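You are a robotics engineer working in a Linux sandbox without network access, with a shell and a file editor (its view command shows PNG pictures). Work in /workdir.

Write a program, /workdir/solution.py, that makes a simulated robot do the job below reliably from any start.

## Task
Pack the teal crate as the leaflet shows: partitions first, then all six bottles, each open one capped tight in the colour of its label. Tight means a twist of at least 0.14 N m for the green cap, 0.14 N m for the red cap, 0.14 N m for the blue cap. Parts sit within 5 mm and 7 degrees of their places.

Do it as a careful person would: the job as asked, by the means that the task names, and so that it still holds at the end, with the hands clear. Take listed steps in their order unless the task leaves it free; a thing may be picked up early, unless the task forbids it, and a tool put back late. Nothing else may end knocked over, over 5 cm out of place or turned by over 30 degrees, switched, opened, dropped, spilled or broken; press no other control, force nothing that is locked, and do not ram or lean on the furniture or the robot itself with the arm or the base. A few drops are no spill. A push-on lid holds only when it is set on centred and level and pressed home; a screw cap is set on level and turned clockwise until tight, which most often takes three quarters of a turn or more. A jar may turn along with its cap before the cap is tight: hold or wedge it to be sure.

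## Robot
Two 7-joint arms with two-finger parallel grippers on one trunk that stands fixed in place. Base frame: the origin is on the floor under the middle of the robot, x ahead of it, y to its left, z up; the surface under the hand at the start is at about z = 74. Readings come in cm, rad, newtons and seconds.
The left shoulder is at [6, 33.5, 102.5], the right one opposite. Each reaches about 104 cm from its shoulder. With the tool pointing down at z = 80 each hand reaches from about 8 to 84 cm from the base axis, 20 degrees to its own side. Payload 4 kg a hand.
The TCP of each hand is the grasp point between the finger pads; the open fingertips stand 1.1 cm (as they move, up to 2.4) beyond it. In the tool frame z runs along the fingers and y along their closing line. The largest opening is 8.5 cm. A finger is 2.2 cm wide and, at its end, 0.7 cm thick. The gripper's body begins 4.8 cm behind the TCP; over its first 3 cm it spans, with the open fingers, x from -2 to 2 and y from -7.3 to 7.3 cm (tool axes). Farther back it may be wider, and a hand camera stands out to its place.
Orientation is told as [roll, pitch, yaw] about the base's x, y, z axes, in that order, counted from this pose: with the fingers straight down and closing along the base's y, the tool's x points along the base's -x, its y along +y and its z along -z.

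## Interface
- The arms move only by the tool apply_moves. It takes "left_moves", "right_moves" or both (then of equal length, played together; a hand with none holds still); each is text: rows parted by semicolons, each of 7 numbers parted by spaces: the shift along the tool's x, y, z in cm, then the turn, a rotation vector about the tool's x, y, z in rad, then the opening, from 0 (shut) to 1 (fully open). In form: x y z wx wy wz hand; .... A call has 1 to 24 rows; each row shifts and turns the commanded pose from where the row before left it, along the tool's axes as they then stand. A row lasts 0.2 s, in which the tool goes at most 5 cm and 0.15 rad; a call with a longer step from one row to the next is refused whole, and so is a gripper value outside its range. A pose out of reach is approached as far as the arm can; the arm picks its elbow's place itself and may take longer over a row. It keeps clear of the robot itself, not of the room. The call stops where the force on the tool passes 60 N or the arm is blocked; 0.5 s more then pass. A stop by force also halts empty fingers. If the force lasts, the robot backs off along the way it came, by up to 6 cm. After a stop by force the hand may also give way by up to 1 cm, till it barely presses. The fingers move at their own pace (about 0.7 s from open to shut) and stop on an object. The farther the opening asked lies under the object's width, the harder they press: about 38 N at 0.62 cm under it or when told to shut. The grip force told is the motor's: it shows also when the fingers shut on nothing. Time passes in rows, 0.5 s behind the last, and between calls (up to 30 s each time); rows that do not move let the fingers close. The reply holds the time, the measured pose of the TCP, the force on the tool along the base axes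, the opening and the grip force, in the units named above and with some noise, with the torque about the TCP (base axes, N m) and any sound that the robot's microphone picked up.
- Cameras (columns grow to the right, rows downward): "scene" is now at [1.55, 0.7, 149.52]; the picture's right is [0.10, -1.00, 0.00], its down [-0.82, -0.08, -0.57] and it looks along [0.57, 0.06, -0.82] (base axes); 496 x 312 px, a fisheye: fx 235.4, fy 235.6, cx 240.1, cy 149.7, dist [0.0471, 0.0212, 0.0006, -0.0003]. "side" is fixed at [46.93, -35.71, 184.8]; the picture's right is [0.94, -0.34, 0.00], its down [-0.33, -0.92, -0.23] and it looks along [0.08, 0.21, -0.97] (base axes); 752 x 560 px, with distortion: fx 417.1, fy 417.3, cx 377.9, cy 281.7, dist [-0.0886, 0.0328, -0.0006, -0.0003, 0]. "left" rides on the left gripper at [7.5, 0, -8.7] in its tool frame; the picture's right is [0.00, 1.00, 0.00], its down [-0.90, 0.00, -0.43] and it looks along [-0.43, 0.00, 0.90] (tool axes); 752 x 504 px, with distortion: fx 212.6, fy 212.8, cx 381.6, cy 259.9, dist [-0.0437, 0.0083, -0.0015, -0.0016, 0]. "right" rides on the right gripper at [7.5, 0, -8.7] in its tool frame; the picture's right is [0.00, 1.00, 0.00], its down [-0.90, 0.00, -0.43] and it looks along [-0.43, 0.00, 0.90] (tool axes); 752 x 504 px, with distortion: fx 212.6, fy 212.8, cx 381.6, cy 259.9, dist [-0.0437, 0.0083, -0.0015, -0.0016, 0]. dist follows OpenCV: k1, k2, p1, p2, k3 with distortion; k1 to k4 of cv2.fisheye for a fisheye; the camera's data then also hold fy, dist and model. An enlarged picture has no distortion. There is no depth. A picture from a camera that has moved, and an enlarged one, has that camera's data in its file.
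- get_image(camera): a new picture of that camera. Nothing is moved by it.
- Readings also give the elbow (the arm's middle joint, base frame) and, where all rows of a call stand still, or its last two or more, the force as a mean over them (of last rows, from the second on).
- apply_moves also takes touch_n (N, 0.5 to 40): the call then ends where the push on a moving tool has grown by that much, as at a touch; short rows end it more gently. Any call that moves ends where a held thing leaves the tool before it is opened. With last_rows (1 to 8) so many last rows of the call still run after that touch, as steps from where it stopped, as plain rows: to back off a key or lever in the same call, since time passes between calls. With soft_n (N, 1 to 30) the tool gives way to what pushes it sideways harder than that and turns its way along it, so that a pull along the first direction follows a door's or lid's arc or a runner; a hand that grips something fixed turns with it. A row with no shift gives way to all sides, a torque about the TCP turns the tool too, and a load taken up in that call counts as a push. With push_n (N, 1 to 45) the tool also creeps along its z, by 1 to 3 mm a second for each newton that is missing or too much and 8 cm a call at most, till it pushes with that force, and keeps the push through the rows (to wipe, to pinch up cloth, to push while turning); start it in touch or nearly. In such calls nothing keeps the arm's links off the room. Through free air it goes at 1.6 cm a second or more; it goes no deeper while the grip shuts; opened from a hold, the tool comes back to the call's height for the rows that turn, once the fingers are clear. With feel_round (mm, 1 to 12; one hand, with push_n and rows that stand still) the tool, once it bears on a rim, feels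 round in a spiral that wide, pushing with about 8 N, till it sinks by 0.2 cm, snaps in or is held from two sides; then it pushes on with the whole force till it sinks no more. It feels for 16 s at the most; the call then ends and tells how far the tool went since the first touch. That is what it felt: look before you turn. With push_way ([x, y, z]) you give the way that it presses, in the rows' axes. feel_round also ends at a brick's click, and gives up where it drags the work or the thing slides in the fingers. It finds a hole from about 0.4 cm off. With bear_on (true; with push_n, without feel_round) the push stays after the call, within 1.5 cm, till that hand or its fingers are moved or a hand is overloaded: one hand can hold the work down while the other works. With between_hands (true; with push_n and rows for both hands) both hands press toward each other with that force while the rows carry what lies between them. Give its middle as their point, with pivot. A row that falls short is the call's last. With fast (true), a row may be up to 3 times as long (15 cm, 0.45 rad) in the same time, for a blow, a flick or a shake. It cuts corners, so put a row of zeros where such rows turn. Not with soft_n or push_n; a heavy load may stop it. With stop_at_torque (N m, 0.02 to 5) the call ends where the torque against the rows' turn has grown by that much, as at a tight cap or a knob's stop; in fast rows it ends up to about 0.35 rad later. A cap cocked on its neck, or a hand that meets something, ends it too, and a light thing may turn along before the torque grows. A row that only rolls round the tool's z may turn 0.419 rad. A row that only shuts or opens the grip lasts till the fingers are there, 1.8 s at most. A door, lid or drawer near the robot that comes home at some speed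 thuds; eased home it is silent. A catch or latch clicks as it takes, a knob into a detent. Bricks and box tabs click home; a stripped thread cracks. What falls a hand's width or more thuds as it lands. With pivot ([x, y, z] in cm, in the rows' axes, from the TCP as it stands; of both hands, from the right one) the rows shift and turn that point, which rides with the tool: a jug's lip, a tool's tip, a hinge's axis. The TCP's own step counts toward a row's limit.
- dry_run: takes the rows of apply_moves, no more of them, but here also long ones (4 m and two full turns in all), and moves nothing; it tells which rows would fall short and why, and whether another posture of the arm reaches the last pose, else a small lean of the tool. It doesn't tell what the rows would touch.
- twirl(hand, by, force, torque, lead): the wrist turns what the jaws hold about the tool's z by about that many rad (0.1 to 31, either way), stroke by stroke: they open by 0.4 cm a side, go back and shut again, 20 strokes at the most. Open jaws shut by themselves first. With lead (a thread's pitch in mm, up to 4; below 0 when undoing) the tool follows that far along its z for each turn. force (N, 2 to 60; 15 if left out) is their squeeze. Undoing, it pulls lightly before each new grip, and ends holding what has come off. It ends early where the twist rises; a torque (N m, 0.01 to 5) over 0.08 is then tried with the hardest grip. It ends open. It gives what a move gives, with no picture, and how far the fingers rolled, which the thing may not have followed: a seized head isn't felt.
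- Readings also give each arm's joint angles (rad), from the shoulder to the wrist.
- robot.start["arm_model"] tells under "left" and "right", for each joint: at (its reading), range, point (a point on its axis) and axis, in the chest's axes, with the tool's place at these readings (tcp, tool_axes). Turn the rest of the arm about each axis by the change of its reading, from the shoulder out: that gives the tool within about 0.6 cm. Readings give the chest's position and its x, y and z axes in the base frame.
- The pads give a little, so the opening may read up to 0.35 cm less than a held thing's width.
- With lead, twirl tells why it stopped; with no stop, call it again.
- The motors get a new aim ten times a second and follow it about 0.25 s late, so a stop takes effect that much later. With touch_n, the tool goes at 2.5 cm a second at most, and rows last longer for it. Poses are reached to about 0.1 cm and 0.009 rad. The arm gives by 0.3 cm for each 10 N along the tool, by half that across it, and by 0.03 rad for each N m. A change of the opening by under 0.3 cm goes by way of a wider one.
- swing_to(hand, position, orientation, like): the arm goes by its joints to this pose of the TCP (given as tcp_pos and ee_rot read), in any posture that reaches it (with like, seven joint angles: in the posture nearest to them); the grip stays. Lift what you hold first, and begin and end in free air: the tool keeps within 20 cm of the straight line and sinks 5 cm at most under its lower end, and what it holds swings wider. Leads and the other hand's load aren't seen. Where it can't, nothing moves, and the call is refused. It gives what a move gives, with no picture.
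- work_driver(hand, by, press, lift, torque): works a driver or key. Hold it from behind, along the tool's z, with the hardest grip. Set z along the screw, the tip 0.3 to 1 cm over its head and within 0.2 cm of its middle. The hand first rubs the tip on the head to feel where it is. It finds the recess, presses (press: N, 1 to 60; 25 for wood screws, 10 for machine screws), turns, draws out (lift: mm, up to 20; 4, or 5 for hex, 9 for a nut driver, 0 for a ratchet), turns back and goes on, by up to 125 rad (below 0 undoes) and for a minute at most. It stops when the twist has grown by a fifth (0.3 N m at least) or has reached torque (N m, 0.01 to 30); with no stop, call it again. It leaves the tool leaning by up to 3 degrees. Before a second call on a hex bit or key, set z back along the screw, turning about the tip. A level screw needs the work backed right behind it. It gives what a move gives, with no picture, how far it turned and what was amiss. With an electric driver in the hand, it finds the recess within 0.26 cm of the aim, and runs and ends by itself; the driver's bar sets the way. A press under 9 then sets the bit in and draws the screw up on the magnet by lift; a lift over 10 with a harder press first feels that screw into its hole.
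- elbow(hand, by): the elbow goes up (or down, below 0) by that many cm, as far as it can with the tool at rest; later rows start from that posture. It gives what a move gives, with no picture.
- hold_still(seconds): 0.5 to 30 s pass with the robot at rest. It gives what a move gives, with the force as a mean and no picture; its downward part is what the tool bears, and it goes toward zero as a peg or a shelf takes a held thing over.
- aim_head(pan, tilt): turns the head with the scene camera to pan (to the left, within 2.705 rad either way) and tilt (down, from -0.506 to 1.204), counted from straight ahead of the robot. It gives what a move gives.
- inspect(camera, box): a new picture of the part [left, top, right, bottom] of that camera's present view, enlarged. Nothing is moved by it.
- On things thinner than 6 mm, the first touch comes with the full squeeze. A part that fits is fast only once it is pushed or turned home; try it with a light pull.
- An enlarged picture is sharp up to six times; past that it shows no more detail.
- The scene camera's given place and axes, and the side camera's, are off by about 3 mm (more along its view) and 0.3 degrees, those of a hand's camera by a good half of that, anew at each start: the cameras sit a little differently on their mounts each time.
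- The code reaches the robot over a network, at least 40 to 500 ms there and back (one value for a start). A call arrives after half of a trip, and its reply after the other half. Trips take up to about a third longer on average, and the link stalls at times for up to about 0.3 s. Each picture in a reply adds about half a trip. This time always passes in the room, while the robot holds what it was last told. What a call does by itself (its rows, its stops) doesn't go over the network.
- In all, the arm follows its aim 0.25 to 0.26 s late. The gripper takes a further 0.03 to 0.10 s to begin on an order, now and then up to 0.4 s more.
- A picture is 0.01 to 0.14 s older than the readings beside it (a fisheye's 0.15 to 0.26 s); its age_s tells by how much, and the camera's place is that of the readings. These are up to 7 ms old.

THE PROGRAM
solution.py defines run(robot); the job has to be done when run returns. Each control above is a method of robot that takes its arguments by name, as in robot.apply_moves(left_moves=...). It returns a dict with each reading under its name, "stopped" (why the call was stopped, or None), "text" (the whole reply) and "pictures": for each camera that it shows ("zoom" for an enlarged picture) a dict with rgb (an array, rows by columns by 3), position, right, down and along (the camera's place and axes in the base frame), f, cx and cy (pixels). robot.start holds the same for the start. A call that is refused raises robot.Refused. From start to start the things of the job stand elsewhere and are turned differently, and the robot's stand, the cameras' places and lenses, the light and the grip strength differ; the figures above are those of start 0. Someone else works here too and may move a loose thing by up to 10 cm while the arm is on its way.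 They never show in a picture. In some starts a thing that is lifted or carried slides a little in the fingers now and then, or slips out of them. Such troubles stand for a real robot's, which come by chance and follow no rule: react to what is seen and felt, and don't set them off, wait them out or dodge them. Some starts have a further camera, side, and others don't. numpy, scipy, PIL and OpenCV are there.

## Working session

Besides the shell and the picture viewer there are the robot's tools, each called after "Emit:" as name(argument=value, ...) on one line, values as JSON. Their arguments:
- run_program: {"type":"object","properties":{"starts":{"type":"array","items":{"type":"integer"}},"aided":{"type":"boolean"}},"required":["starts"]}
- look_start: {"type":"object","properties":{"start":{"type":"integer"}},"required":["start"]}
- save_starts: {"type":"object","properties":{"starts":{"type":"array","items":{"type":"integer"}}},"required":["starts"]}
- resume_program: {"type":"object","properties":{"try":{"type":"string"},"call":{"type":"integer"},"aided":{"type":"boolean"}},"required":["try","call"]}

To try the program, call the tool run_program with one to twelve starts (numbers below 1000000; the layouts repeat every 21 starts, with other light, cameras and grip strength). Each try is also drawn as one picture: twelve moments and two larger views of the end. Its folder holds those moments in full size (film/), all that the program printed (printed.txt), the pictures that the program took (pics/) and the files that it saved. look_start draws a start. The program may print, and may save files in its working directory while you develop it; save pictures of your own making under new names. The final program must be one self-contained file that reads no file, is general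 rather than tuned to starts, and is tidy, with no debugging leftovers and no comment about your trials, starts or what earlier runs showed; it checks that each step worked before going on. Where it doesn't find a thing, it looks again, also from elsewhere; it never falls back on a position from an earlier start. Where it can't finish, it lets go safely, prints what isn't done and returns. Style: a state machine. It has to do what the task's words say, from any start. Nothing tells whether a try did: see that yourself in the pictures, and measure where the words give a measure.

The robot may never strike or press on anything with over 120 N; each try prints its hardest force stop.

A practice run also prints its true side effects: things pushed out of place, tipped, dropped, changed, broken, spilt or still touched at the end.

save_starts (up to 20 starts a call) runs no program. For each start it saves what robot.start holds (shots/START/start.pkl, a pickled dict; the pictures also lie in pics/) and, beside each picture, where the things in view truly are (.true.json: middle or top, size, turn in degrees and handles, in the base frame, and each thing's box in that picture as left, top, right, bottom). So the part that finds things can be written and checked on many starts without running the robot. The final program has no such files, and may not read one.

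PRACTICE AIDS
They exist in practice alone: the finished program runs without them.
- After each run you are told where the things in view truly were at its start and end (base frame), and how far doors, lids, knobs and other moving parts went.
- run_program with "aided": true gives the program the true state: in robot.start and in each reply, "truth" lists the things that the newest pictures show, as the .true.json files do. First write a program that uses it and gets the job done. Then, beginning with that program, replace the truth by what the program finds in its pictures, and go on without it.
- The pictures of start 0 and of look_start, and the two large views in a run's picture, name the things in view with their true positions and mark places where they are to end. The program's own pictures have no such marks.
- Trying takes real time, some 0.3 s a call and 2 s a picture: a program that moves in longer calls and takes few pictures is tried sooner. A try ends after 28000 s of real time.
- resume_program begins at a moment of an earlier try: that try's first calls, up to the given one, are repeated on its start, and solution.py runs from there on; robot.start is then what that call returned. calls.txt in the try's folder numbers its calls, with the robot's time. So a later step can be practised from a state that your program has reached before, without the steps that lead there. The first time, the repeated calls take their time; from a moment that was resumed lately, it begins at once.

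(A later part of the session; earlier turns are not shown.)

Emit:
run_program(starts=[1,3,4,0], aided=true)

```text
start 1: the program ran to its end; ended at 864 s after 490 calls; force stops 0; side effects: none; picture: runs/018_start1/film.png
truly, at the start (base frame, cm): refill crate middle [55.7, 3.6, 77.4], turned -172.0 degrees; long partition middle [69.0, 29.0, 77.6], turned -78.0 degrees; short partition middle [61.2, 29.3, 77.6], turned -78.0 degrees; short partition middle [65.7, 26.2, 77.6], turned -78.0 degrees; ketchup bottle middle [47.7, 44.5, 81.2], turned -157.0 degrees; fish sauce bottle middle [47.9, 30.7, 81.2], turned 75.0 degrees; chilli sauce bottle middle [60.3, 48.7, 81.2], turned 154.0 degrees; vinegar bottle middle [56.8, -8.7, 81.0], turned -159.0 degrees; soy sauce bottle middle [54.6, -25.4, 81.0], turned 105.0 degrees; cooking oil bottle middle [49.3, -15.2, 81.0], turned 79.0 degrees; green cap middle [66.7, -8.0, 74.8], turned -23.0 degrees; red cap middle [74.4, -12.3, 74.8], turned -42.0 degrees; blue cap middle [73.0, -29.2, 74.8], turned 132.0 degrees; partition holder middle [65.3, 28.2, 75.0], turned -78.0 degrees
truly, at the end (base frame, cm): refill crate middle [55.7, 3.5, 77.4], turned -173.0 degrees; long partition middle [55.7, 3.5, 77.5], turned 8.0 degrees; short partition middle [58.4, 3.8, 77.5], turned -82.0 degrees; short partition middle [53.1, 3.1, 77.5], turned -82.0 degrees; ketchup bottle middle [61.4, 1.6, 81.7], turned -157.0 degrees; fish sauce bottle middle [56.2, 0.8, 81.7], turned 75.0 degrees; chilli sauce bottle middle [50.7, -0.1, 81.7], turned 154.0 degrees; vinegar bottle middle [60.7, 6.9, 81.5], turned -162.0 degrees; soy sauce bottle middle [54.6, -25.4, 81.0], turned 105.0 degrees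; cooking oil bottle middle [49.3, -15.2, 81.0], turned 79.0 degrees; green cap middle [66.7, -8.0, 74.8], turned -23.0 degrees; red cap middle [74.4, -12.3, 74.8], turned -42.0 degrees; blue cap middle [73.0, -29.2, 74.8], turned 132.0 degrees
Trouble with the ketchup bottle: the ketchup bottle is not where it was
Trouble with the vinegar bottle: the hand cannot bring it to its place
Trouble with the vinegar bottle: it slipped out of the fingers
Trouble with the vinegar bottle: the hand cannot bring it to its place
Trouble with the vinegar bottle: the hand cannot bring it to its place
Trouble with the soy sauce bottle: the soy sauce bottle is not where it was
Trouble with the soy sauce bottle: the soy sauce bottle is not where it was
Trouble with the soy sauce bottle: the soy sauce bottle is not where it was
Trouble with the soy sauce bottle: the soy sauce bottle is not where it was
Trouble with the soy sauce bottle: the soy sauce bottle is not where it was
Trouble with the soy sauce bottle: the soy sauce bottle is not where it was
Not done: the soy sauce bottle is not in its place; the cooking oil bottle is not in its place; the green cap is not in its place; the red cap is not in its place; the blue cap is not in its place

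start 3: the program ran to its end; ended at 654 s after 351 calls; force stops 0; side effects: none; picture: runs/018_start3/film.png
truly, at the start (base frame, cm): refill crate middle [67.5, -11.5, 77.4], turned -168.0 degrees; long partition middle [73.4, 14.9, 77.6], turned -89.0 degrees; short partition middle [65.8, 16.7, 77.6], turned -89.0 degrees; short partition middle [69.7, 12.8, 77.6], turned -89.0 degrees; ketchup bottle middle [58.8, 10.6, 81.2], turned -128.0 degrees; fish sauce bottle middle [49.6, -3.8, 81.2], turned -66.0 degrees; chilli sauce bottle middle [52.2, 28.9, 81.2], turned 166.0 degrees; vinegar bottle middle [68.2, -24.5, 81.0], turned 8.0 degrees; soy sauce bottle middle [51.0, -14.4, 81.0], turned -23.0 degrees; cooking oil bottle middle [59.1, -32.2, 81.0], turned 57.0 degrees; green cap middle [54.1, -54.6, 74.8], turned -40.0 degrees; red cap middle [73.9, -31.8, 74.8], turned 58.0 degrees; blue cap middle [76.2, -56.9, 74.8], turned 51.0 degrees; partition holder middle [69.6, 14.8, 75.0], turned -89.0 degrees
truly, at the end (base frame, cm): refill crate middle [67.1, -11.4, 77.4], turned -167.0 degrees; long partition middle [67.1, -11.4, 77.5], turned 13.0 degrees; short partition middle [69.7, -10.8, 77.5], turned -77.0 degrees; short partition middle [64.5, -12.0, 77.5], turned -77.0 degrees; ketchup bottle middle [72.8, -12.9, 81.7], turned -128.0 degrees; fish sauce bottle middle [67.8, -14.1, 81.7], turned -65.0 degrees; chilli sauce bottle middle [62.4, -15.3, 81.7], turned 151.0 degrees; vinegar bottle middle [68.2, -24.5, 81.0], turned 8.0 degrees; soy sauce bottle middle [51.0, -14.4, 81.0], turned -23.0 degrees; cooking oil bottle middle [59.1, -32.2, 81.0], turned 57.0 degrees; green cap middle [54.1, -54.6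, 74.8], turned -40.0 degrees; red cap middle [73.9, -31.8, 74.8], turned 58.0 degrees; blue cap middle [76.2, -56.9, 74.8], turned 51.0 degrees
Trouble with the fish sauce bottle: the fish sauce bottle is not where it was
Trouble with the vinegar bottle: the vinegar bottle is not where it was
Trouble with the vinegar bottle: the vinegar bottle is not where it was
Trouble with the vinegar bottle: the vinegar bottle is not where it was
Trouble with the vinegar bottle: the vinegar bottle is not where it was
Trouble with the vinegar bottle: the vinegar bottle is not where it was
Trouble with the vinegar bottle: the vinegar bottle is not where it was
Not done: the vinegar bottle is not in its place; the soy sauce bottle is not in its place; the cooking oil bottle is not in its place; the green cap is not in its place; the red cap is not in its place; the blue cap is not in its place

start 4: the program ran to its end; ended at 853 s after 460 calls; force stops 0; side effects: none; picture: runs/018_start4/film.png
truly, at the start (base frame, cm): refill crate middle [59.8, -2.6, 77.4], turned 92.0 degrees; long partition middle [75.5, 30.7, 77.6], turned -80.0 degrees; short partition middle [67.7, 31.4, 77.6], turned -80.0 degrees; short partition middle [72.1, 28.1, 77.6], turned -80.0 degrees; ketchup bottle middle [60.3, 31.6, 81.2], turned -96.0 degrees; fish sauce bottle middle [47.5, 7.9, 81.2], turned 87.0 degrees; chilli sauce bottle middle [51.9, 39.5, 81.2], turned 103.0 degrees; vinegar bottle middle [52.9, -45.7, 81.0], turned -81.0 degrees; soy sauce bottle middle [52.8, -37.9, 81.0], turned -100.0 degrees; cooking oil bottle middle [62.9, -34.3, 81.0], turned -129.0 degrees; green cap middle [71.9, -45.8, 74.8], turned -8.0 degrees; red cap middle [63.4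, -42.6, 74.8], turned 84.0 degrees; blue cap middle [51.6, -31.3, 74.8], turned 1.0 degrees; partition holder middle [71.8, 30.1, 75.0], turned -80.0 degrees
truly, at the end (base frame, cm): refill crate middle [59.6, -1.3, 77.4], turned 91.0 degrees; long partition middle [59.6, -1.3, 77.5], turned -89.0 degrees; short partition middle [59.7, -4.0, 77.5], turned 1.0 degrees; short partition middle [59.5, 1.4, 77.5], turned 1.0 degrees; ketchup bottle middle [60.3, 31.6, 81.2], turned -96.0 degrees; fish sauce bottle middle [47.5, 7.9, 81.2], turned 87.0 degrees; chilli sauce bottle middle [51.9, 39.5, 81.2], turned 103.0 degrees; vinegar bottle middle [52.9, -45.7, 81.0], turned -81.0 degrees; soy sauce bottle middle [52.8, -37.9, 81.0], turned -100.0 degrees; cooking oil bottle middle [62.9, -34.3, 81.0], turned -129.0 degrees; green cap middle [71.9, -45.8, 74.8], turned -8.0 degrees; red cap middle [63.4, -42.6, 74.8], turned 84.0 degrees; blue cap middle [51.6, -31.3, 74.8], turned 1.0 degrees
Trouble with the long partition: it does not go into its place
Trouble with the first short partition: it has slid too far in the fingers
Trouble with the ketchup bottle: the ketchup bottle is not where it was
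Trouble with the ketchup bottle: the ketchup bottle is not where it was
Trouble with the ketchup bottle: the ketchup bottle is not where it was
Trouble with the ketchup bottle: the ketchup bottle is not where it was
Trouble with the ketchup bottle: the ketchup bottle is not where it was
Trouble with the ketchup bottle: the ketchup bottle is not where it was
Not done: the ketchup bottle is not in its place; the fish sauce bottle is not in its place; the chilli sauce bottle is not in its place; the vinegar bottle is not in its place; the soy sauce bottle is not in its place; the cooking oil bottle is not in its place; the green cap is not in its place; the red cap is not in its place; the blue cap is not in its place

start 0: the program ran to its end; ended at 969 s after 568 calls; force stops 0; side effects: none; picture: runs/018_start0/film.png
truly, at the start (base frame, cm): refill crate middle [55.8, -3.1, 77.4], turned 141.0 degrees; long partition middle [75.5, 20.3, 77.6], turned -70.0 degrees; short partition middle [67.7, 19.6, 77.6], turned -70.0 degrees; short partition middle [72.6, 17.1, 77.6], turned -70.0 degrees; ketchup bottle middle [60.2, 41.1, 81.2], turned 128.0 degrees; fish sauce bottle middle [54.9, -24.5, 81.2], turned 137.0 degrees; chilli sauce bottle middle [51.1, 17.9, 81.2], turned -31.0 degrees; vinegar bottle middle [84.9, -32.2, 81.0], turned -37.0 degrees; soy sauce bottle middle [73.0, 2.9, 81.0], turned -70.0 degrees; cooking oil bottle middle [68.8, -50.3, 81.0], turned 22.0 degrees; green cap middle [62.3, -44.9, 74.8], turned -9.0 degrees; red cap middle [49.7, -37.0, 74.8], turned 55.0 degrees; blue cap middle [71.3, -4.7, 74.8], turned -30.0 degrees; partition holder middle [72.0, 19.0, 75.0], turned -70.0 degrees
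truly, at the end (base frame, cm): refill crate middle [55.7, -3.0, 77.4], turned 140.0 degrees; long partition middle [55.7, -2.9, 77.5], turned -40.0 degrees; short partition middle [57.8, -4.6, 77.5], turned -130.0 degrees; short partition middle [53.6, -1.2, 77.5], turned -130.0 degrees; ketchup bottle middle [53.5, 2.5, 81.7], turned 129.0 degrees; fish sauce bottle middle [57.6, -1.0, 81.7], turned 137.0 degrees; chilli sauce bottle middle [61.7, -4.3, 81.7], turned -36.0 degrees; vinegar bottle middle [50.0, -1.5, 81.5], turned -38.0 degrees; soy sauce bottle middle [73.0, 2.9, 81.0], turned -70.0 degrees; cooking oil bottle middle [68.8, -50.3, 81.0], turned 22.0 degrees; green cap middle [62.3, -44.9, 74.8], turned -9.0 degrees; red cap middle [49.7, -37.0, 74.8], turned 55.0 degrees; blue cap middle [71.3, -4.7, 74.8], turned -30.0 degrees
Trouble with the first short partition: the left hand did not get through: stopped in row 10 (left hand): the held thing left the tool; the commanded pose is now the measured one
Trouble with the second short partition: it does not go into its place
Trouble with the soy sauce bottle: the soy sauce bottle is not where it was
Trouble with the soy sauce bottle: the soy sauce bottle is not where it was
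Trouble with the soy sauce bottle: the soy sauce bottle is not where it was
Trouble with the soy sauce bottle: the soy sauce bottle is not where it was
Trouble with the soy sauce bottle: the soy sauce bottle is not where it was
Trouble with the soy sauce bottle: the soy sauce bottle is not where it was
Not done: the soy sauce bottle is not in its place; the cooking oil bottle is not in its place; the green cap is not in its place; the red cap is not in its place; the blue cap is not in its place
```

```bash
cd /workdir; cat tmp/fake1.txt; cut -c1-190 runs/018_start1/log.txt | head -230
```

```text
START 1 [55.7  3.6 -3. ] [65.3  28.2  -1.36]
Trouble with the vinegar bottle: the hand cannot bring it to its place
Trouble with the vinegar bottle: the hand cannot bring it to its place
Trouble with the vinegar bottle: the hand cannot bring it to its place
Trouble with the vinegar bottle: the hand cannot bring it to its place
Trouble with the vinegar bottle: the hand cannot bring it to its place
Trouble with the vinegar bottle: the hand cannot bring it to its place
Not done: the vinegar bottle is not in its place; the soy sauce bottle is not in its place; the cooking oil bottle is not in its place; the green cap is not in its place; the red cap is not in its place; the blue cap is not in its place
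  t 625 calls 244 pics 172 cpu {'calibrate': 4, 'choose_side': 7, 'approach': 13, 'grasp': 6, 'lift': 2, 'carry': 7, 'insert': 8, 'recover': 6}
START 2 [67.9  -2.    2.97] [68.9  17.8  -1.82]
Trouble with the blue cap: it does not get tight
Trouble with the blue cap: it does not get tight
Trouble with the blue cap: it does not get tight
Trouble with the blue cap: it does not get tight
Trouble with the blue cap: it does not get tight
Trouble with the blue cap: it does not get tight
Not done: the blue cap is not tight
  t 2649 calls 1689 pics 267 cpu {'calibrate': 4, 'choose_side': 6, 'approach': 16, 'grasp': 6, 'lift': 2, 'carry': 15, 'insert': 13, 'release': 3, 'screw': 11, 'hold_bottle': 14, 'take_cap': 6, 'recover': 5, 'look_in_crate': 4}
START 3 [ 67.5  -11.5   -2.93] [69.6  14.8  -1.55]
   WARN cannot follow right carry [70.77  0.14 96.39  0.   -0.17 -0.52] [0.71] [ 2.45  0.83  2.63 -0.37  2.42  0.07  0.82] t 296 carry
   WARN cannot follow right insert [ 73.11 -12.88  96.39   0.    -0.17  -0.52] [0.] [ 2.61  0.75  2.65 -0.6   2.42 -0.03  0.55] t 299 insert
   WARN cannot follow right release [ 73.11 -12.88  89.09   0.    -0.17  -0.52] [0.] [ 2.58  0.58  2.65 -0.79  2.43 -0.02  0.51] t 313 release
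The crate is packed and the caps are tight.
  t 1160 calls 442 pics 222 cpu {'calibrate': 4, 'choose_side': 6, 'approach': 18, 'grasp': 7, 'lift': 3, 'carry': 18, 'insert': 16, 'release': 3, 'screw': 17, 'hold_bottle': 7, 'take_cap': 2, 'let_go': 3}
START 4 [59.8  -2.6   1.61] [71.8 30.1 -1.4]
Trouble with the chilli sauce bottle: the hand cannot bring it to its place
Trouble with the chilli sauce bottle: the hand cannot bring it to its place
Trouble with the chilli sauce bottle: the hand cannot bring it to its place
Trouble with the chilli sauce bottle: the hand cannot bring it to its place
Trouble with the chilli sauce bottle: the hand cannot bring it to its place
Trouble with the chilli sauce bottle: the hand cannot bring it to its place
Not done: the chilli sauce bottle is not in its place; the vinegar bottle is not in its place; the soy sauce bottle is not in its place; the cooking oil bottle is not in its place; the green cap is not in its place; the red cap is not in its place; the blue cap is not in its place
  t 701 calls 255 pics 224 cpu {'calibrate': 4, 'approach': 15, 'grasp': 6, 'lift': 3, 'carry': 19, 'insert': 7, 'recover': 12}
START 5 [60.6   1.9   0.58] [64.   23.6  -1.17]
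The crate is packed and the caps are tight.
  t 1160 calls 440 pics 219 cpu {'calibrate': 4, 'approach': 18, 'grasp': 7, 'lift': 3, 'carry': 17, 'insert': 16, 'release': 3, 'screw': 18, 'hold_bottle': 8, 'take_cap': 3, 'let_go': 3}
START 6 [57.3  -8.5   0.31] [69.1  20.8  -1.59]
The crate is packed and the caps are tight.
  t 1155 calls 445 pics 225 cpu {'calibrate': 4, 'choose_side': 7, 'approach': 15, 'grasp': 6, 'lift': 2, 'carry': 17, 'insert': 12, 'release': 3, 'screw': 18, 'hold_bottle': 8, 'take_cap': 3, 'let_go': 3}
START 7 [55.3   3.1  -2.91] [76.8  29.5  -1.52]
   WARN hand hits left long partition [55.3   3.1  80.73 -0.    0.   -2.91] 1.050005 t 166 release
The crate is packed and the caps are tight.
  t 1191 calls 439 pics 216 cpu {'calibrate': 4, 'choose_side': 7, 'approach': 17, 'grasp': 7, 'lift': 3, 'carry': 18, 'insert': 16, 'release': 3, 'screw': 18, 'hold_bottle': 8, 'take_cap': 3, 'let_go': 3}
START 8 [69.2   3.3   1.61] [75.   32.6  -2.11]
The crate is packed and the caps are tight.
  t 1128 calls 449 pics 219 cpu {'calibrate': 4, 'approach': 16, 'grasp': 7, 'lift': 2, 'carry': 16, 'line_up': 2, 'insert': 13, 'release': 3, 'screw': 17, 'hold_bottle': 7, 'take_cap': 2, 'let_go': 3}
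START 9 [ 56.1  -22.    -1.45] [65.5  20.4  -1.92]
The crate is packed and the caps are tight.
  t 1191 calls 448 pics 234 cpu {'calibrate': 4, 'approach': 15, 'grasp': 6, 'lift': 2, 'carry': 17, 'insert': 14, 'release': 2, 'screw': 14, 'hold_bottle': 6, 'take_cap': 2, 'let_go': 3}
START 10 [62.9   4.1   1.73] [69.   35.3  -1.78]
Trouble with the fish sauce bottle: the hand cannot bring it to its place
Trouble with the fish sauce bottle: the hand cannot bring it to its place
Trouble with the fish sauce bottle: the hand cannot bring it to its place
Trouble with the fish sauce bottle: the hand cannot bring it to its place
Trouble with the fish sauce bottle: the hand cannot bring it to its place
Trouble with the fish sauce bottle: the hand cannot bring it to its place
Not done: the fish sauce bottle is not in its place; the chilli sauce bottle is not in its place; the vinegar bottle is not in its place; the soy sauce bottle is not in its place; the cooking oil bottle is not in its place; the green cap is not in its place; the red cap is not in its place; the blue cap is not in its place
  t 529 calls 205 pics 141 cpu {'calibrate': 4, 'approach': 15, 'grasp': 6, 'lift': 2, 'carry': 5, 'insert': 6, 'recover': 8}
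    0.0 c2 survey [crate] real 4
   see#3 leaflet: ok 0.37=0.82*0.45 n291 [82.19  0.18 -1.49] 
   see#3 crate: ok 0.44=0.74*0.60 n330 [56.15  3.97 -3.  ] err [0.45 0.37 0.  ] yaw 0.0
   see#3 ketchup bottle: ok 0.17=0.55*0.31 n310 [47.93 44.95  0.  ] err [ 0.23  0.45 -0.05]
   see#3 fish sauce bottle: ok 0.23=0.54*0.43 n319 [47.55 30.8   0.  ] err [-0.35  0.1  -0.05]
   see#3 chilli sauce bottle: ok 0.25=0.51*0.49 n492 [59.84 48.54  0.  ] err [-0.46 -0.16 -0.05]
   see#3 vinegar bottle: ok 0.16=0.47*0.34 n435 [57.16 -8.32  0.  ] err [0.36 0.38 0.  ]
   see#3 soy sauce bottle: ok 0.12=0.48*0.24 n325 [ 53.79 -24.49   0.  ] err [-0.81  0.91  0.  ]
   see#3 cooking oil bottle: ok 0.20=0.51*0.38 n293 [ 49.08 -15.29   0.  ] err [-0.22 -0.09  0.  ]
   see#3 green cap: ok 0.31=0.61*0.50 n156 [67.27 -7.64  0.  ] err [0.57 0.36 0.  ]
   see#3 red cap: ok 0.38=0.69*0.55 n208 [ 74.99 -11.85   0.  ] err [0.59 0.45 0.  ]
   see#3 blue cap: ok 0.31=0.70*0.45 n156 [ 72.68 -29.31   0.  ] err [-0.32 -0.11  0.  ]
   see#3 partition holder: ok 0.34=0.83*0.41 n145 [65.59 28.56 -1.36] err [0.29 0.36 0.  ] yaw -0.0 (old)
     .. left [ 40.    44.   110.     0.    -0.4    5.28] cpu 13.3
   26.9 c8 calibrate [crate] real 59
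   see#4 crate: ok 0.37=0.79*0.47 n215 [55.56  3.57 -3.01] err [-0.14 -0.03  0.  ] yaw -0.6
   cal left [ 0.22  0.1  -0.28] [-0.14  0.06  0.05] err [ 0.02 -0.02  0.  ] yaw -0.5
   see#9 crate: ok 0.66=0.87*0.76 n210 [55.59  3.44 -3.01] err [-0.11 -0.16  0.  ] yaw -0.4
   cal right [ 0.06  0.3  -0.01] [ 0.17 -0.19 -0.13] err [0. 0. 0.] yaw -0.4
   cal head [-0.43 -0.31  0.  ]
     .. left [ 40.    44.   110.     0.    -0.4    5.28] cpu 1.8
  118.8 c37 choose_side [crate] real 143
   see#18 leaflet: ok 0.49=0.85*0.57 n285 [81.67 -0.06 -1.49] 
   see#18 crate: ok 0.65=0.78*0.83 n296 [55.69  3.63 -3.01] err [-0.01  0.03  0.  ] yaw -0.2
   see#18 ketchup bottle: ok 0.27=0.61*0.44 n311 [47.61 44.62  0.  ] err [-0.09  0.12 -0.05]
   see#18 fish sauce bottle: ok 0.44=0.65*0.67 n319 [47.79 30.83  0.  ] err [-0.11  0.13 -0.05]
   see#18 chilli sauce bottle: ok 0.34=0.58*0.59 n460 [60.18 48.78  0.  ] err [-0.12  0.08 -0.05]
   see#18 vinegar bottle: ok 0.27=0.54*0.50 n417 [56.93 -8.64  0.  ] err [0.13 0.06 0.  ]
   see#18 soy sauce bottle: ok 0.39=0.62*0.62 n329 [ 54.59 -25.45   0.  ] err [-0.01 -0.05  0.  ]
   see#18 cooking oil bottle: ok 0.36=0.59*0.61 n305 [ 49.25 -15.21   0.  ] err [-0.05 -0.01  0.  ]
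   see#18 green cap: ok 0.43=0.66*0.65 n156 [66.81 -8.01  0.  ] err [ 0.11 -0.01  0.  ]
   see#18 red cap: ok 0.58=0.75*0.78 n208 [ 74.5  -12.23   0.  ] err [0.1  0.07 0.  ]
   see#18 blue cap: ok 0.63=0.82*0.76 n156 [ 73.08 -29.18   0.  ] err [0.08 0.02 0.  ]
   see#18 partition holder: ok 0.48=0.83*0.58 n144 [65.23 28.3  -1.35] err [-0.07  0.1   0.  ] yaw 0.6 (old)
     .. left [ 40.    44.   110.     0.    -0.4    5.28] cpu 19.6
  118.8 c41 choose_part [crate] real 191
     .. left [ 40.    44.   110.     0.    -0.4    5.28] cpu 0.0
  118.8 c41 find_partitions [long partition] real 191
   see#19 partition holder: ok 0.58=0.85*0.69 n147 [65.29 28.18 -1.36] err [-0.01 -0.02  0.  ] yaw 0.1
   see#20 long partition: ok 0.46=0.87*0.53 n96 [69.07 29.01 -1.36] err [0.07 0.01 0.  ] yaw -0.2
   see#20 first short partition: ok 0.61=0.91*0.67 n96 [61.18 29.37 -1.36] err [-0.02  0.07  0.  ] yaw 0.0
   see#20 second short partition: ok 0.54=0.92*0.58 n96 [65.76 26.25 -1.37] err [0.06 0.05 0.  ] yaw -0.3
     .. left [ 63.24  28.47 100.     0.     0.     1.41] cpu 0.7
  150.8 c45 approach [long partition] real 216
   see#23 partition holder: ok 0.64=0.84*0.76 n155 [65.39 28.19 -1.36] err [ 0.09 -0.01  0.  ] yaw 0.0
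   see#23 long partition: ok 0.74=0.88*0.83 n96 [69.07 28.95 -1.36] err [ 0.07 -0.05  0.  ] yaw -0.1
     .. left [69.07 29.01 98.    0.    0.    1.78] cpu 2.5
  154.5 c49 grasp [long partition] real 228
   see#24 partition holder: ok 0.42=0.70*0.60 n123 [65.33 28.14 -1.36] err [ 0.03 -0.06  0.  ] yaw 0.2
   see#24 long partition: ok 0.65=0.80*0.81 n80 [69.02 28.92 -1.36] err [ 0.02 -0.08  0.  ] yaw 0.0
   move done off [ 0.09  0.   -0.09  0.    0.   -0.  ] F [-0.1  0.2  0. ] T [-0.02  0.03 -0.01] w 2.6
     .. left [69.02 28.92 80.83  0.    0.    1.78] cpu 0.3
  170.3 c58 lift [long partition] real 241
   inhand#25 vs plan [ 0.02 -0.02  0.08] 0.1 w 0.3 plan: err [0.03 0.04 0.07] yaw 0.3 seen: err [ 0.02  0.01 -0.01] yaw 0.3
     .. left [69.02 28.92 85.03  0.    0.    1.78] cpu 0.1
  174.4 c61 carry [long partition] real 247
   inhand#26 vs plan [ 0.01 -0.02  0.15] 0.2 w 0.3 plan: err [ 0.02  0.03 -0.  ] yaw 0.3 seen: err [ 0.    0.   -0.16] yaw 0.3
     .. left [55.69  3.63 96.43  0.    0.    3.28] cpu 1.7
  184.5 c66 line_up [long partition] real 262
   inhand#29 vs plan [-0.01 -0.03  0.14] 0.1 w 0.3 plan: err [0.08 0.05 0.54] yaw -0.2 seen: err [0.09 0.02 0.39] yaw -0.2
   see#30 crate: ok 0.66=0.80*0.83 n157 [55.72  3.59 -3.01] err [ 0.02 -0.01  0.  ] yaw -0.5
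   see#31 crate: ok 0.62=0.71*0.88 n122 [55.76  3.57 -3.01] err [ 0.06 -0.03  0.  ] yaw -0.5
     .. left [55.72  3.59 88.23  0.    0.    3.27] cpu 0.6
  187.6 c70 insert [long partition] real 270
   move done off [-0.08 -0.11  0.01 -0.    0.    0.  ] F [1.  0.4 0.7] T [-0.01  0.01  0.01] w 0.3
   move done off [-0.   -0.07 -0.09 -0.    0.    0.  ] F [-0.3  0.2  0. ] T [0.03 0.02 0.  ] w 0.3
   stop: 78 stopped in row 15 (left hand): the force on the tool changed by as much as was asked; the commanded pose now lies on the row's line, as far along as t
   move stopped off [ 0.12 -0.04  1.16 -0.    0.    0.  ] F [-0.1  0.7  0.7] T [ 0.   -0.02 -0.02] w 0.3
     .. left [55.88  3.53 81.29 -0.    0.    3.28] cpu 0.0
  202.9 c78 release [long partition] real 288
   see#32 long partition: ok 0.69=0.87*0.80 n96 [55.85  3.59 -3.01] err [ 0.05 -0.01  0.  ] yaw -0.5
     .. left [55.82  3.53 98.    0.   -0.    3.27] cpu 0.2
  208.5 c82 choose_part [long partition] real 295
     .. left [55.82  3.53 98.    0.   -0.    3.27] cpu 0.0
  208.5 c82 approach [first short partition] real 295
   see#35 partition holder: ok 0.63=0.92*0.68 n161 [65.27 28.17 -1.36] err [-0.03 -0.03  0.  ] yaw 0.2
   see#35 first short partition: ok 0.79=0.93*0.85 n96 [61.18 29.31 -1.36] err [-0.02  0.01  0.  ] yaw 0.1
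     .. left [60.66 31.96 98.    0.    0.    4.92] cpu 2.9
  213.7 c86 grasp [first short partition] real 310
   see#36 partition holder: ok 0.48=0.69*0.70 n127 [65.31 28.22 -1.36] err [0.01 0.02 0.  ] yaw 0.1
   see#36 first short partition: ok 0.72=0.93*0.78 n96 [61.17 29.36 -1.36] err [-0.03  0.06  0.  ] yaw 0.1
   move done off [ 0.01  0.01 -0.05 -0.    0.   -0.  ] F [ 0.2  0.4 -0.4] T [-0.01  0.02 -0.03] w 2.64
     .. left [60.6  32.   80.83  0.    0.    4.92] cpu 0.3
  227.4 c93 lift [first short partition] real 322
   inhand#37 vs plan [-0.02  0.   -0.11] -0.1 w 0.3 plan: err [-0.02  0.14 -0.  ] yaw 0.1 seen: err [-0.01  0.11  0.11] yaw 0.1
     .. left [60.6  32.   85.03  0.    0.    4.92] cpu 0.1
  231.5 c96 carry [first short partition] real 329
   inhand#38 vs plan [-0.02 -0.   -0.11] -0.1 w 0.3 plan: err [-0.1   0.21 -0.03] yaw 0.1 seen: err [-0.09  0.18  0.07] yaw 0.1
     .. left [58.09  6.59 96.43  0.    0.    4.84] cpu 1.8
  239.4 c100 line_up [first short partition] real 345
   inhand#41 vs plan [-0.02 -0.   -0.09] -0.1 w 0.3 plan: err [-0.07  0.15 -0.08] yaw -0.4 seen: err [-0.06  0.12  0.01] yaw -0.4
   see#42 crate: ok 0.77=0.85*0.90 n208 [55.76  3.58 -3.01] err [-0.04  0.08  0.  ] yaw -0.5
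   see#43 crate: ok 0.60=0.66*0.90 n166 [55.76  3.6  -3.01] err [-0.04  0.1   0.  ] yaw -0.5
     .. left [58.08  6.61 88.23  0.    0.    4.84] cpu 0.5
  242.4 c104 insert [first short partition] real 354
   move done off [ 0.06 -0.02 -0.04 -0.    0.    0.  ] F [1.2 0.4 0.2] T [ 0.01 -0.02  0.03] w 0.3
   move done off [ 0.03 -0.05 -0.02 -0.    0.    0.  ] F [-0.1  0.4 -1.1] T [0.02 0.02 0.02] w 0.3
   stop: 110 stopped in row 21 (left hand): the force on the tool changed by as much as was asked; the commanded pose now lies on the row's line, as far along as t
   move stopped off [-0.04  0.01  0.58 -0.    0.    0.  ] F [ 0.2  1.  -0.6] T [-0.04  0.    0.05] w 0.3
     .. left [58.04  6.64 80.71 -0.    0.    4.84] cpu 0.0
  256.6 c110 release [first short partition] real 371
   see#44 first short partition: ok 0.71=0.93*0.77 n96 [58.4   3.86 -1.44] err [0.   0.06 0.  ] yaw -0.5
     .. left [58.04  6.64 98.   -0.    0.    4.84] cpu 0.1
  262.2 c114 choose_part [first short partition] real 377
     .. left [58.04  6.64 98.   -0.    0.    4.84] cpu 0.0
  262.2 c114 approach [second short partition] real 377
   see#47 partition holder: ok 0.65=0.92*0.71 n158 [65.3  28.17 -1.36] err [-0.   -0.03  0.  ] yaw 0.1
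   see#47 second short partition: ok 0.71=0.92*0.77 n96 [65.73 26.22 -1.36] err [0.03 0.02 0.  ] yaw -0.1
     .. left [65.23 28.94 98.    0.    0.    4.92] cpu 2.7
  265.8 c118 grasp [second short partition] real 388
   see#48 partition holder: ok 0.44=0.76*0.57 n115 [65.34 28.17 -1.36] err [ 0.04 -0.03  0.  ] yaw 0.1
   see#48 second short partition: ok 0.61=0.83*0.74 n78 [65.78 26.2  -1.36] err [ 0.08 -0.    0.  ] yaw -0.0
   move done off [-0.02 -0.02 -0.06  0.    0.   -0.  ] F [0.  0.3 0.2] T [ 0.03 -0.01  0.  ] w 2.61
     .. left [65.22 28.84 80.83  0.    0.    4.92] cpu 0.3
  279.3 c125 lift [second short partition] real 400
   inhand#49 vs plan [ 0.02 -0.01  0.13] 0.1 w 0.25 plan: err [-0.02 -0.04  0.01] yaw -0.1 seen: err [-0.02 -0.01 -0.12] yaw -0.1
     .. left [65.22 28.84 85.03  0.    0.    4.92] cpu 0.1
  283.4 c128 carry [second short partition] real 407
   inhand#50 vs plan [ 0.02 -0.    0.14] 0.1 w 0.25 plan: err [-0.02 -0.07  0.05] yaw -0.1 seen: err [-0.02 -0.05 -0.09] yaw -0.1
     .. left [52.73  5.92 96.43  0.    0.    4.84] cpu 1.7
  291.1 c132 line_up [second short partition] real 422
   inhand#53 vs plan [ 0.03 -0.    0.13] 0.1 w 0.25 plan: err [ 0.01  0.02 -0.04] yaw 0.4 seen: err [ 0.01  0.05 -0.18] yaw 0.4
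   see#54 crate: ok 0.57=0.83*0.68 n209 [55.74  3.53 -3.01] err [-0.06  0.03  0.  ] yaw -0.5
   see#55 crate: ok 0.63=0.71*0.89 n168 [55.72  3.45 -3.01] err [-0.08 -0.05  0.  ] yaw -0.6
     .. left [52.71  5.85 88.23  0.    0.    4.84] cpu 0.5
  294.1 c136 insert [second short partition] real 432
   move done off [ 0.12 -0.01 -0.03  0.   -0.    0.  ] F [ 0.3 -1.  -0.1] T [-0.02  0.01 -0.01] w 0.25
   move done off [ 0.01  0.   -0.06  0.   -0.    0.  ] F [-0.5  0.5 -0.3] T [ 0.02 -0.01  0.  ] w 0.25
   stop: 146 stopped in row 20 (left hand): the force on the tool changed by as much as was asked; the commanded pose now lies on the row's line, as far along as t
   move stopped off [ 0.04  0.01  0.62  0.   -0.    0.  ] F [0.3 0.  1.1] T [-0.01  0.02  0.02] w 0.25
     .. left [52.73  5.79 80.75  0.   -0.    4.84] cpu 0.1
  312.7 c146 release [second short partition] real 454
   see#56 second short partition: ok 0.77=0.93*0.83 n96 [53.06  3.19 -1.44] err [-0.04  0.09  0.  ] yaw -0.6
     .. left [52.73  5.79 98.    0.   -0.    4.84] cpu 0.2
  318.4 c150 choose_part [second short partition] real 461
     .. left [52.73  5.79 98.    0.   -0.    4.84] cpu 0.0
  318.4 c150 approach [ketchup bottle] real 461
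   see#59 ketchup bottle: ok 0.10=0.45*0.23 n222 [47.76 44.59  0.  ] err [ 0.06  0.09 -0.05]
     .. left [47.61 44.62 98.46  0.    0.    3.4 ] cpu 3.0
  327.1 c154 grasp [ketchup bottle] real 479
   see#60 ketchup bottle: NO 0.09=0.37*0.24 n210 [47.76 44.55  0.  ] err [ 0.06  0.05 -0.05]
   TROUBLE the ketchup bottle is not where it was
     .. left [47.76 44.59 92.66  0.    0.    3.4 ] cpu 0.3
  331.5 c156 recover [ketchup bottle] real 483
   see#64 leaflet: ok 0.51=0.86*0.59 n245 [81.82  0.02 -1.5 ] 
   see#64 crate: ok 0.56=0.67*0.83 n390 [55.71  3.61 -3.01] err [0.01 0.11 0.  ] yaw 0.8
   see#64 ketchup bottle: ok 0.24=0.62*0.38 n302 [47.71 44.65  0.  ] err [ 0.01  0.15 -0.05]
   see#64 fish sauce bottle: ok 0.37=0.61*0.60 n318 [47.9  30.83  0.  ] err [-0.    0.13 -0.05]
   see#64 chilli sauce bottle: ok 0.28=0.57*0.49 n375 [60.31 48.74  0.  ] err [ 0.01  0.04 -0.05]
   see#64 vinegar bottle: ok 0.28=0.59*0.47 n397 [56.88 -8.63  0.  ] err [0.08 0.07 0.  ]
   see#64 soy sauce bottle: ok 0.37=0.55*0.66 n261 [ 54.63 -25.45   0.  ] err [ 0.03 -0.05  0.  ]
   see#64 cooking oil bottle: ok 0.37=0.62*0.59 n347 [ 49.3  -15.18   0.  ] err [-0.    0.02  0.  ]
   see#64 green cap: ok 0.42=0.66*0.63 n164 [66.75 -8.02  0.  ] err [ 0.05 -0.02  0.  ]
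   see#64 red cap: ok 0.65=0.81*0.80 n156 [ 74.55 -12.22   0.  ] err [0.15 0.08 0.  ]
   see#64 blue cap: ok 0.67=0.87*0.77 n104 [ 73.14 -29.18   0.  ] err [0.14 0.02 0.  ]
   see#64 partition holder: ok 0.68=0.89*0.76 n216 [65.19 28.26 -1.36] err [-0.11  0.06  0.  ] yaw 0.1
     .. left [47.79 44.56 98.    0.   -0.    3.4 ] cpu 12.0
  337.3 c164 choose_part [ketchup bottle] real 509
     .. left [47.79 44.56 98.    0.   -0.    3.4 ] cpu 0.0
  337.3 c164 approach [ketchup bottle] real 509
   see#67 ketchup bottle: ok 0.10=0.44*0.23 n224 [47.77 44.59  0.  ] err [ 0.07  0.09 -0.05]
     .. left [47.71 44.65 98.46  0.    0.    3.4 ] cpu 2.9
  352.8 c168 grasp [ketchup bottle] real 533
   see#68 ketchup bottle: ok 0.10=0.38*0.27 n209 [47.8  44.55  0.  ] err [ 0.1   0.05 -0.05]
   move done off [-0.06 -0.01 -0.02  0.   -0.   -0.  ] F [ 0.   0.1 -0.6] T [ 0.02  0.   -0.01] w 6.03
     .. left [47.8  44.55 88.46  0.    0.    3.4 ] cpu 0.3
  365.6 c175 lift [ketchup bottle] real 544
   inhand#69 vs plan [-0.21 -0.01 -0.08] 1.1 w 3.13 plan: err [ 0.06  0.02 -0.04] seen: err [-0.01 -0.    0.04]
     .. left [47.8  44.55 91.46  0.    0.    3.4 ] cpu 0.2
  369.3 c178 carry [ketchup bottle] real 550
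   inhand#70 vs plan [-0.19 -0.01 -0.08] 1.0 w 3.13 plan: err [ 0.01 -0.04  0.03] seen: err [-0.05 -0.07  0.11]
     .. left [56.   30.   91.46  0.    0.    3.4 ] cpu 1.7
  374.8 c182 carry [ketchup bottle] real 563
   inhand#73 vs plan [-0.26 -0.02 -0.09] 1.3 w 3.13 plan: err [0.08 0.01 0.04] seen: err [-0.   -0.04  0.13]
     .. left [56.99 17.48 91.46  0.    0.    3.4 ] cpu 1.6
  380.2 c186 carry [ketchup bottle] real 576
   inhand#76 vs plan [-0.26 -0.01 -0.09] 1.3 w 3.13 plan: err [ 0.05 -0.02 -0.  ] seen: err [-0.03 -0.06  0.09]
     .. left [61.43  1.66 96.26  0.    0.    3.4 ] cpu 1.7
  386.1 c190 line_up [ketchup bottle] real 590
   inhand#79 vs plan [-0.26 -0.01 -0.09] 1.3 w 3.13 plan: err [ 0.08  0.13 -0.01] seen: err [-0.01  0.09  0.08]
   see#80 crate: ok 0.42=0.54*0.78 n115 [55.75  3.55 -3.01] err [0.05 0.05 0.  ] yaw 0.5
     .. left [61.43  1.66 96.26  0.    0.    3.4 ] cpu 0.5
  386.1 c192 insert [ketchup bottle] real 595
   move done off [-0.01  0.    0.1   0.   -0.    0.  ] F [ 0.  -0.3 -2.2] T [-0.02  0.   -0.01] w 3.13
   move done off [-0.04  0.06  0.06  0.    0.    0.  ] F [ 0.7 -1.  -2. ] T [ 0.01 -0.01  0.  ] w 3.13
   stop: 198 stopped in row 20 (left hand): the force on the tool changed by as much as was asked; the commanded pose now lies on the row's line, as far along as t
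   move stopped off [ 0.06  0.05  0.64  0.   -0.   -0.  ] F [-0.2  0.1 -1.6] T [ 0.02  0.05 -0.01] w 3.13
     .. left [61.52  1.63 89.    0.   -0.    3.4 ] cpu 0.0
  401.0 c198 release [ketchup bottle] real 611
   see#81 ketchup bottle: ok 0.12=0.39*0.32 n208 [61.47  1.62  0.  ] err [ 0.07  0.02 -0.05]
     .. left [61.42  1.64 98.    0.   -0.    3.4 ] cpu 0.2
  405.9 c202 choose_part [ketchup bottle] real 618
     .. left [61.42  1.64 98.    0.   -0.    3.4 ] cpu 0.0
  405.9 c202 approach [fish sauce bottle] real 618
   see#84 fish sauce bottle: ok 0.23=0.55*0.41 n173 [47.85 30.72  0.  ] err [-0.05  0.02 -0.05]
     .. left [47.9  30.83 98.46  0.    0.    0.79] cpu 2.6
  416.6 c206 grasp [fish sauce bottle] real 636
   see#85 fish sauce bottle: ok 0.20=0.45*0.44 n169 [47.87 30.71  0.  ] err [-0.03  0.01 -0.05]
   move done off [-0.01 -0.01  0.05  0.    0.    0.  ] F [ 0.4  0.4 -0.2] T [ 0.05 -0.01 -0.03] w 6.05
     .. left [47.87 30.71 88.46  0.    0.    0.79] cpu 0.2
  428.9 c213 lift [fish sauce bottle] real 646
   inhand#86 vs plan [-0.17 -0.   -0.03] 1.1 w 3.12 plan: err [-0.07 -0.01  0.03] seen: err [-0.05  0.02  0.06]
     .. left [47.87 30.71 91.46  0.    0.    0.79] cpu 0.2
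  432.6 c216 carry [fish sauce bottle] real 652
   inhand#87 vs plan [-0.17 -0.   -0.03] 1.1 w 3.12 plan: err [-0.03  0.05  0.03] seen: err [-0.01  0.08  0.06]
     .. left [50.38 16.12 91.46  0.    0.    0.79] cpu 1.4
  437.6 c220 carry [fish sauce bottle] real 663
   inhand#90 vs plan [-0.16 -0.   -0.03] 1.0 w 3.12 plan: err [-0.01 -0.01  0.09] seen: err [0.01 0.01 0.12]
     .. left [56.1   0.88 97.76  0.    0.    0.79] cpu 1.6
  443.7 c224 line_up [fish sauce bottle] real 674
   inhand#93 vs plan [-0.15 -0.01 -0.03] 1.0 w 3.12 plan: err [-0.06  0.    0.08] TILT 1 seen: err [-0.05  0.02  0.11] TILT 1
   see#94 crate: ok 0.59=0.67*0.89 n156 [55.71  3.49 -3.01] err [ 0.01 -0.01  0.  ] yaw 0.4
     .. left [56.1   0.88 97.76  0.    0.    0.79] cpu 0.4
  443.7 c226 insert [fish sauce bottle] real 679
   move done off [-0.08 -0.04  0.03 -0.   -0.    0.  ] F [-0.1 -0.2 -1.1] T [-0.02  0.01  0.01] w 3.12
   move done off [-0.01  0.06 -0.01 -0.   -0.    0.  ] F [-0.6 -0.1 -1.6] T [-0.02  0.02 -0.02] w 3.12
   stop: 236 stopped in row 20 (left hand): the force on the tool changed by as much as was asked; the commanded pose now lies on the row's line, as far along as t
   move stopped off [ 0.03  0.01  0.69 -0.   -0.    0.  ] F [ 0.   0.4 -2.7] T [ 0.01  0.01 -0.01] w 3.12
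     .. left [56.09  0.83 89.05 -0.   -0.    0.79] cpu 0.0
  463.3 c236 release [fish sauce bottle] real 695
   see#95 fish sauce bottle: ok 0.22=0.49*0.45 n212 [56.2   0.84  0.  ] err [ 0.    0.04 -0.05]
     .. left [56.1   0.82 98.   -0.   -0.    0.79] cpu 0.2
  467.9 c240 choose_part [fish sauce bottle] real 700
     .. left [56.1   0.82 98.   -0.   -0.    0.79] cpu 0.0
  467.9 c240 approach [chilli sauce bottle] real 700
   see#98 chilli sauce bottle: ok 0.11=0.32*0.33 n276 [60.24 48.74  0.  ] err [-0.06  0.04 -0.05]
     .. left [60.31 48.74 98.46  0.    0.    3.14] cpu 2.2
  473.9 c244 grasp [chilli sauce bottle] real 712
   see#99 chilli sauce bottle: ok 0.15=0.37*0.40 n278 [60.33 48.72  0.  ] err [ 0.03  0.02 -0.05]
   move done off [-0.01  0.03  0.06  0.   -0.    0.  ] F [0.1 0.4 0.4] T [0.01 0.02 0.01] w 6.0
```

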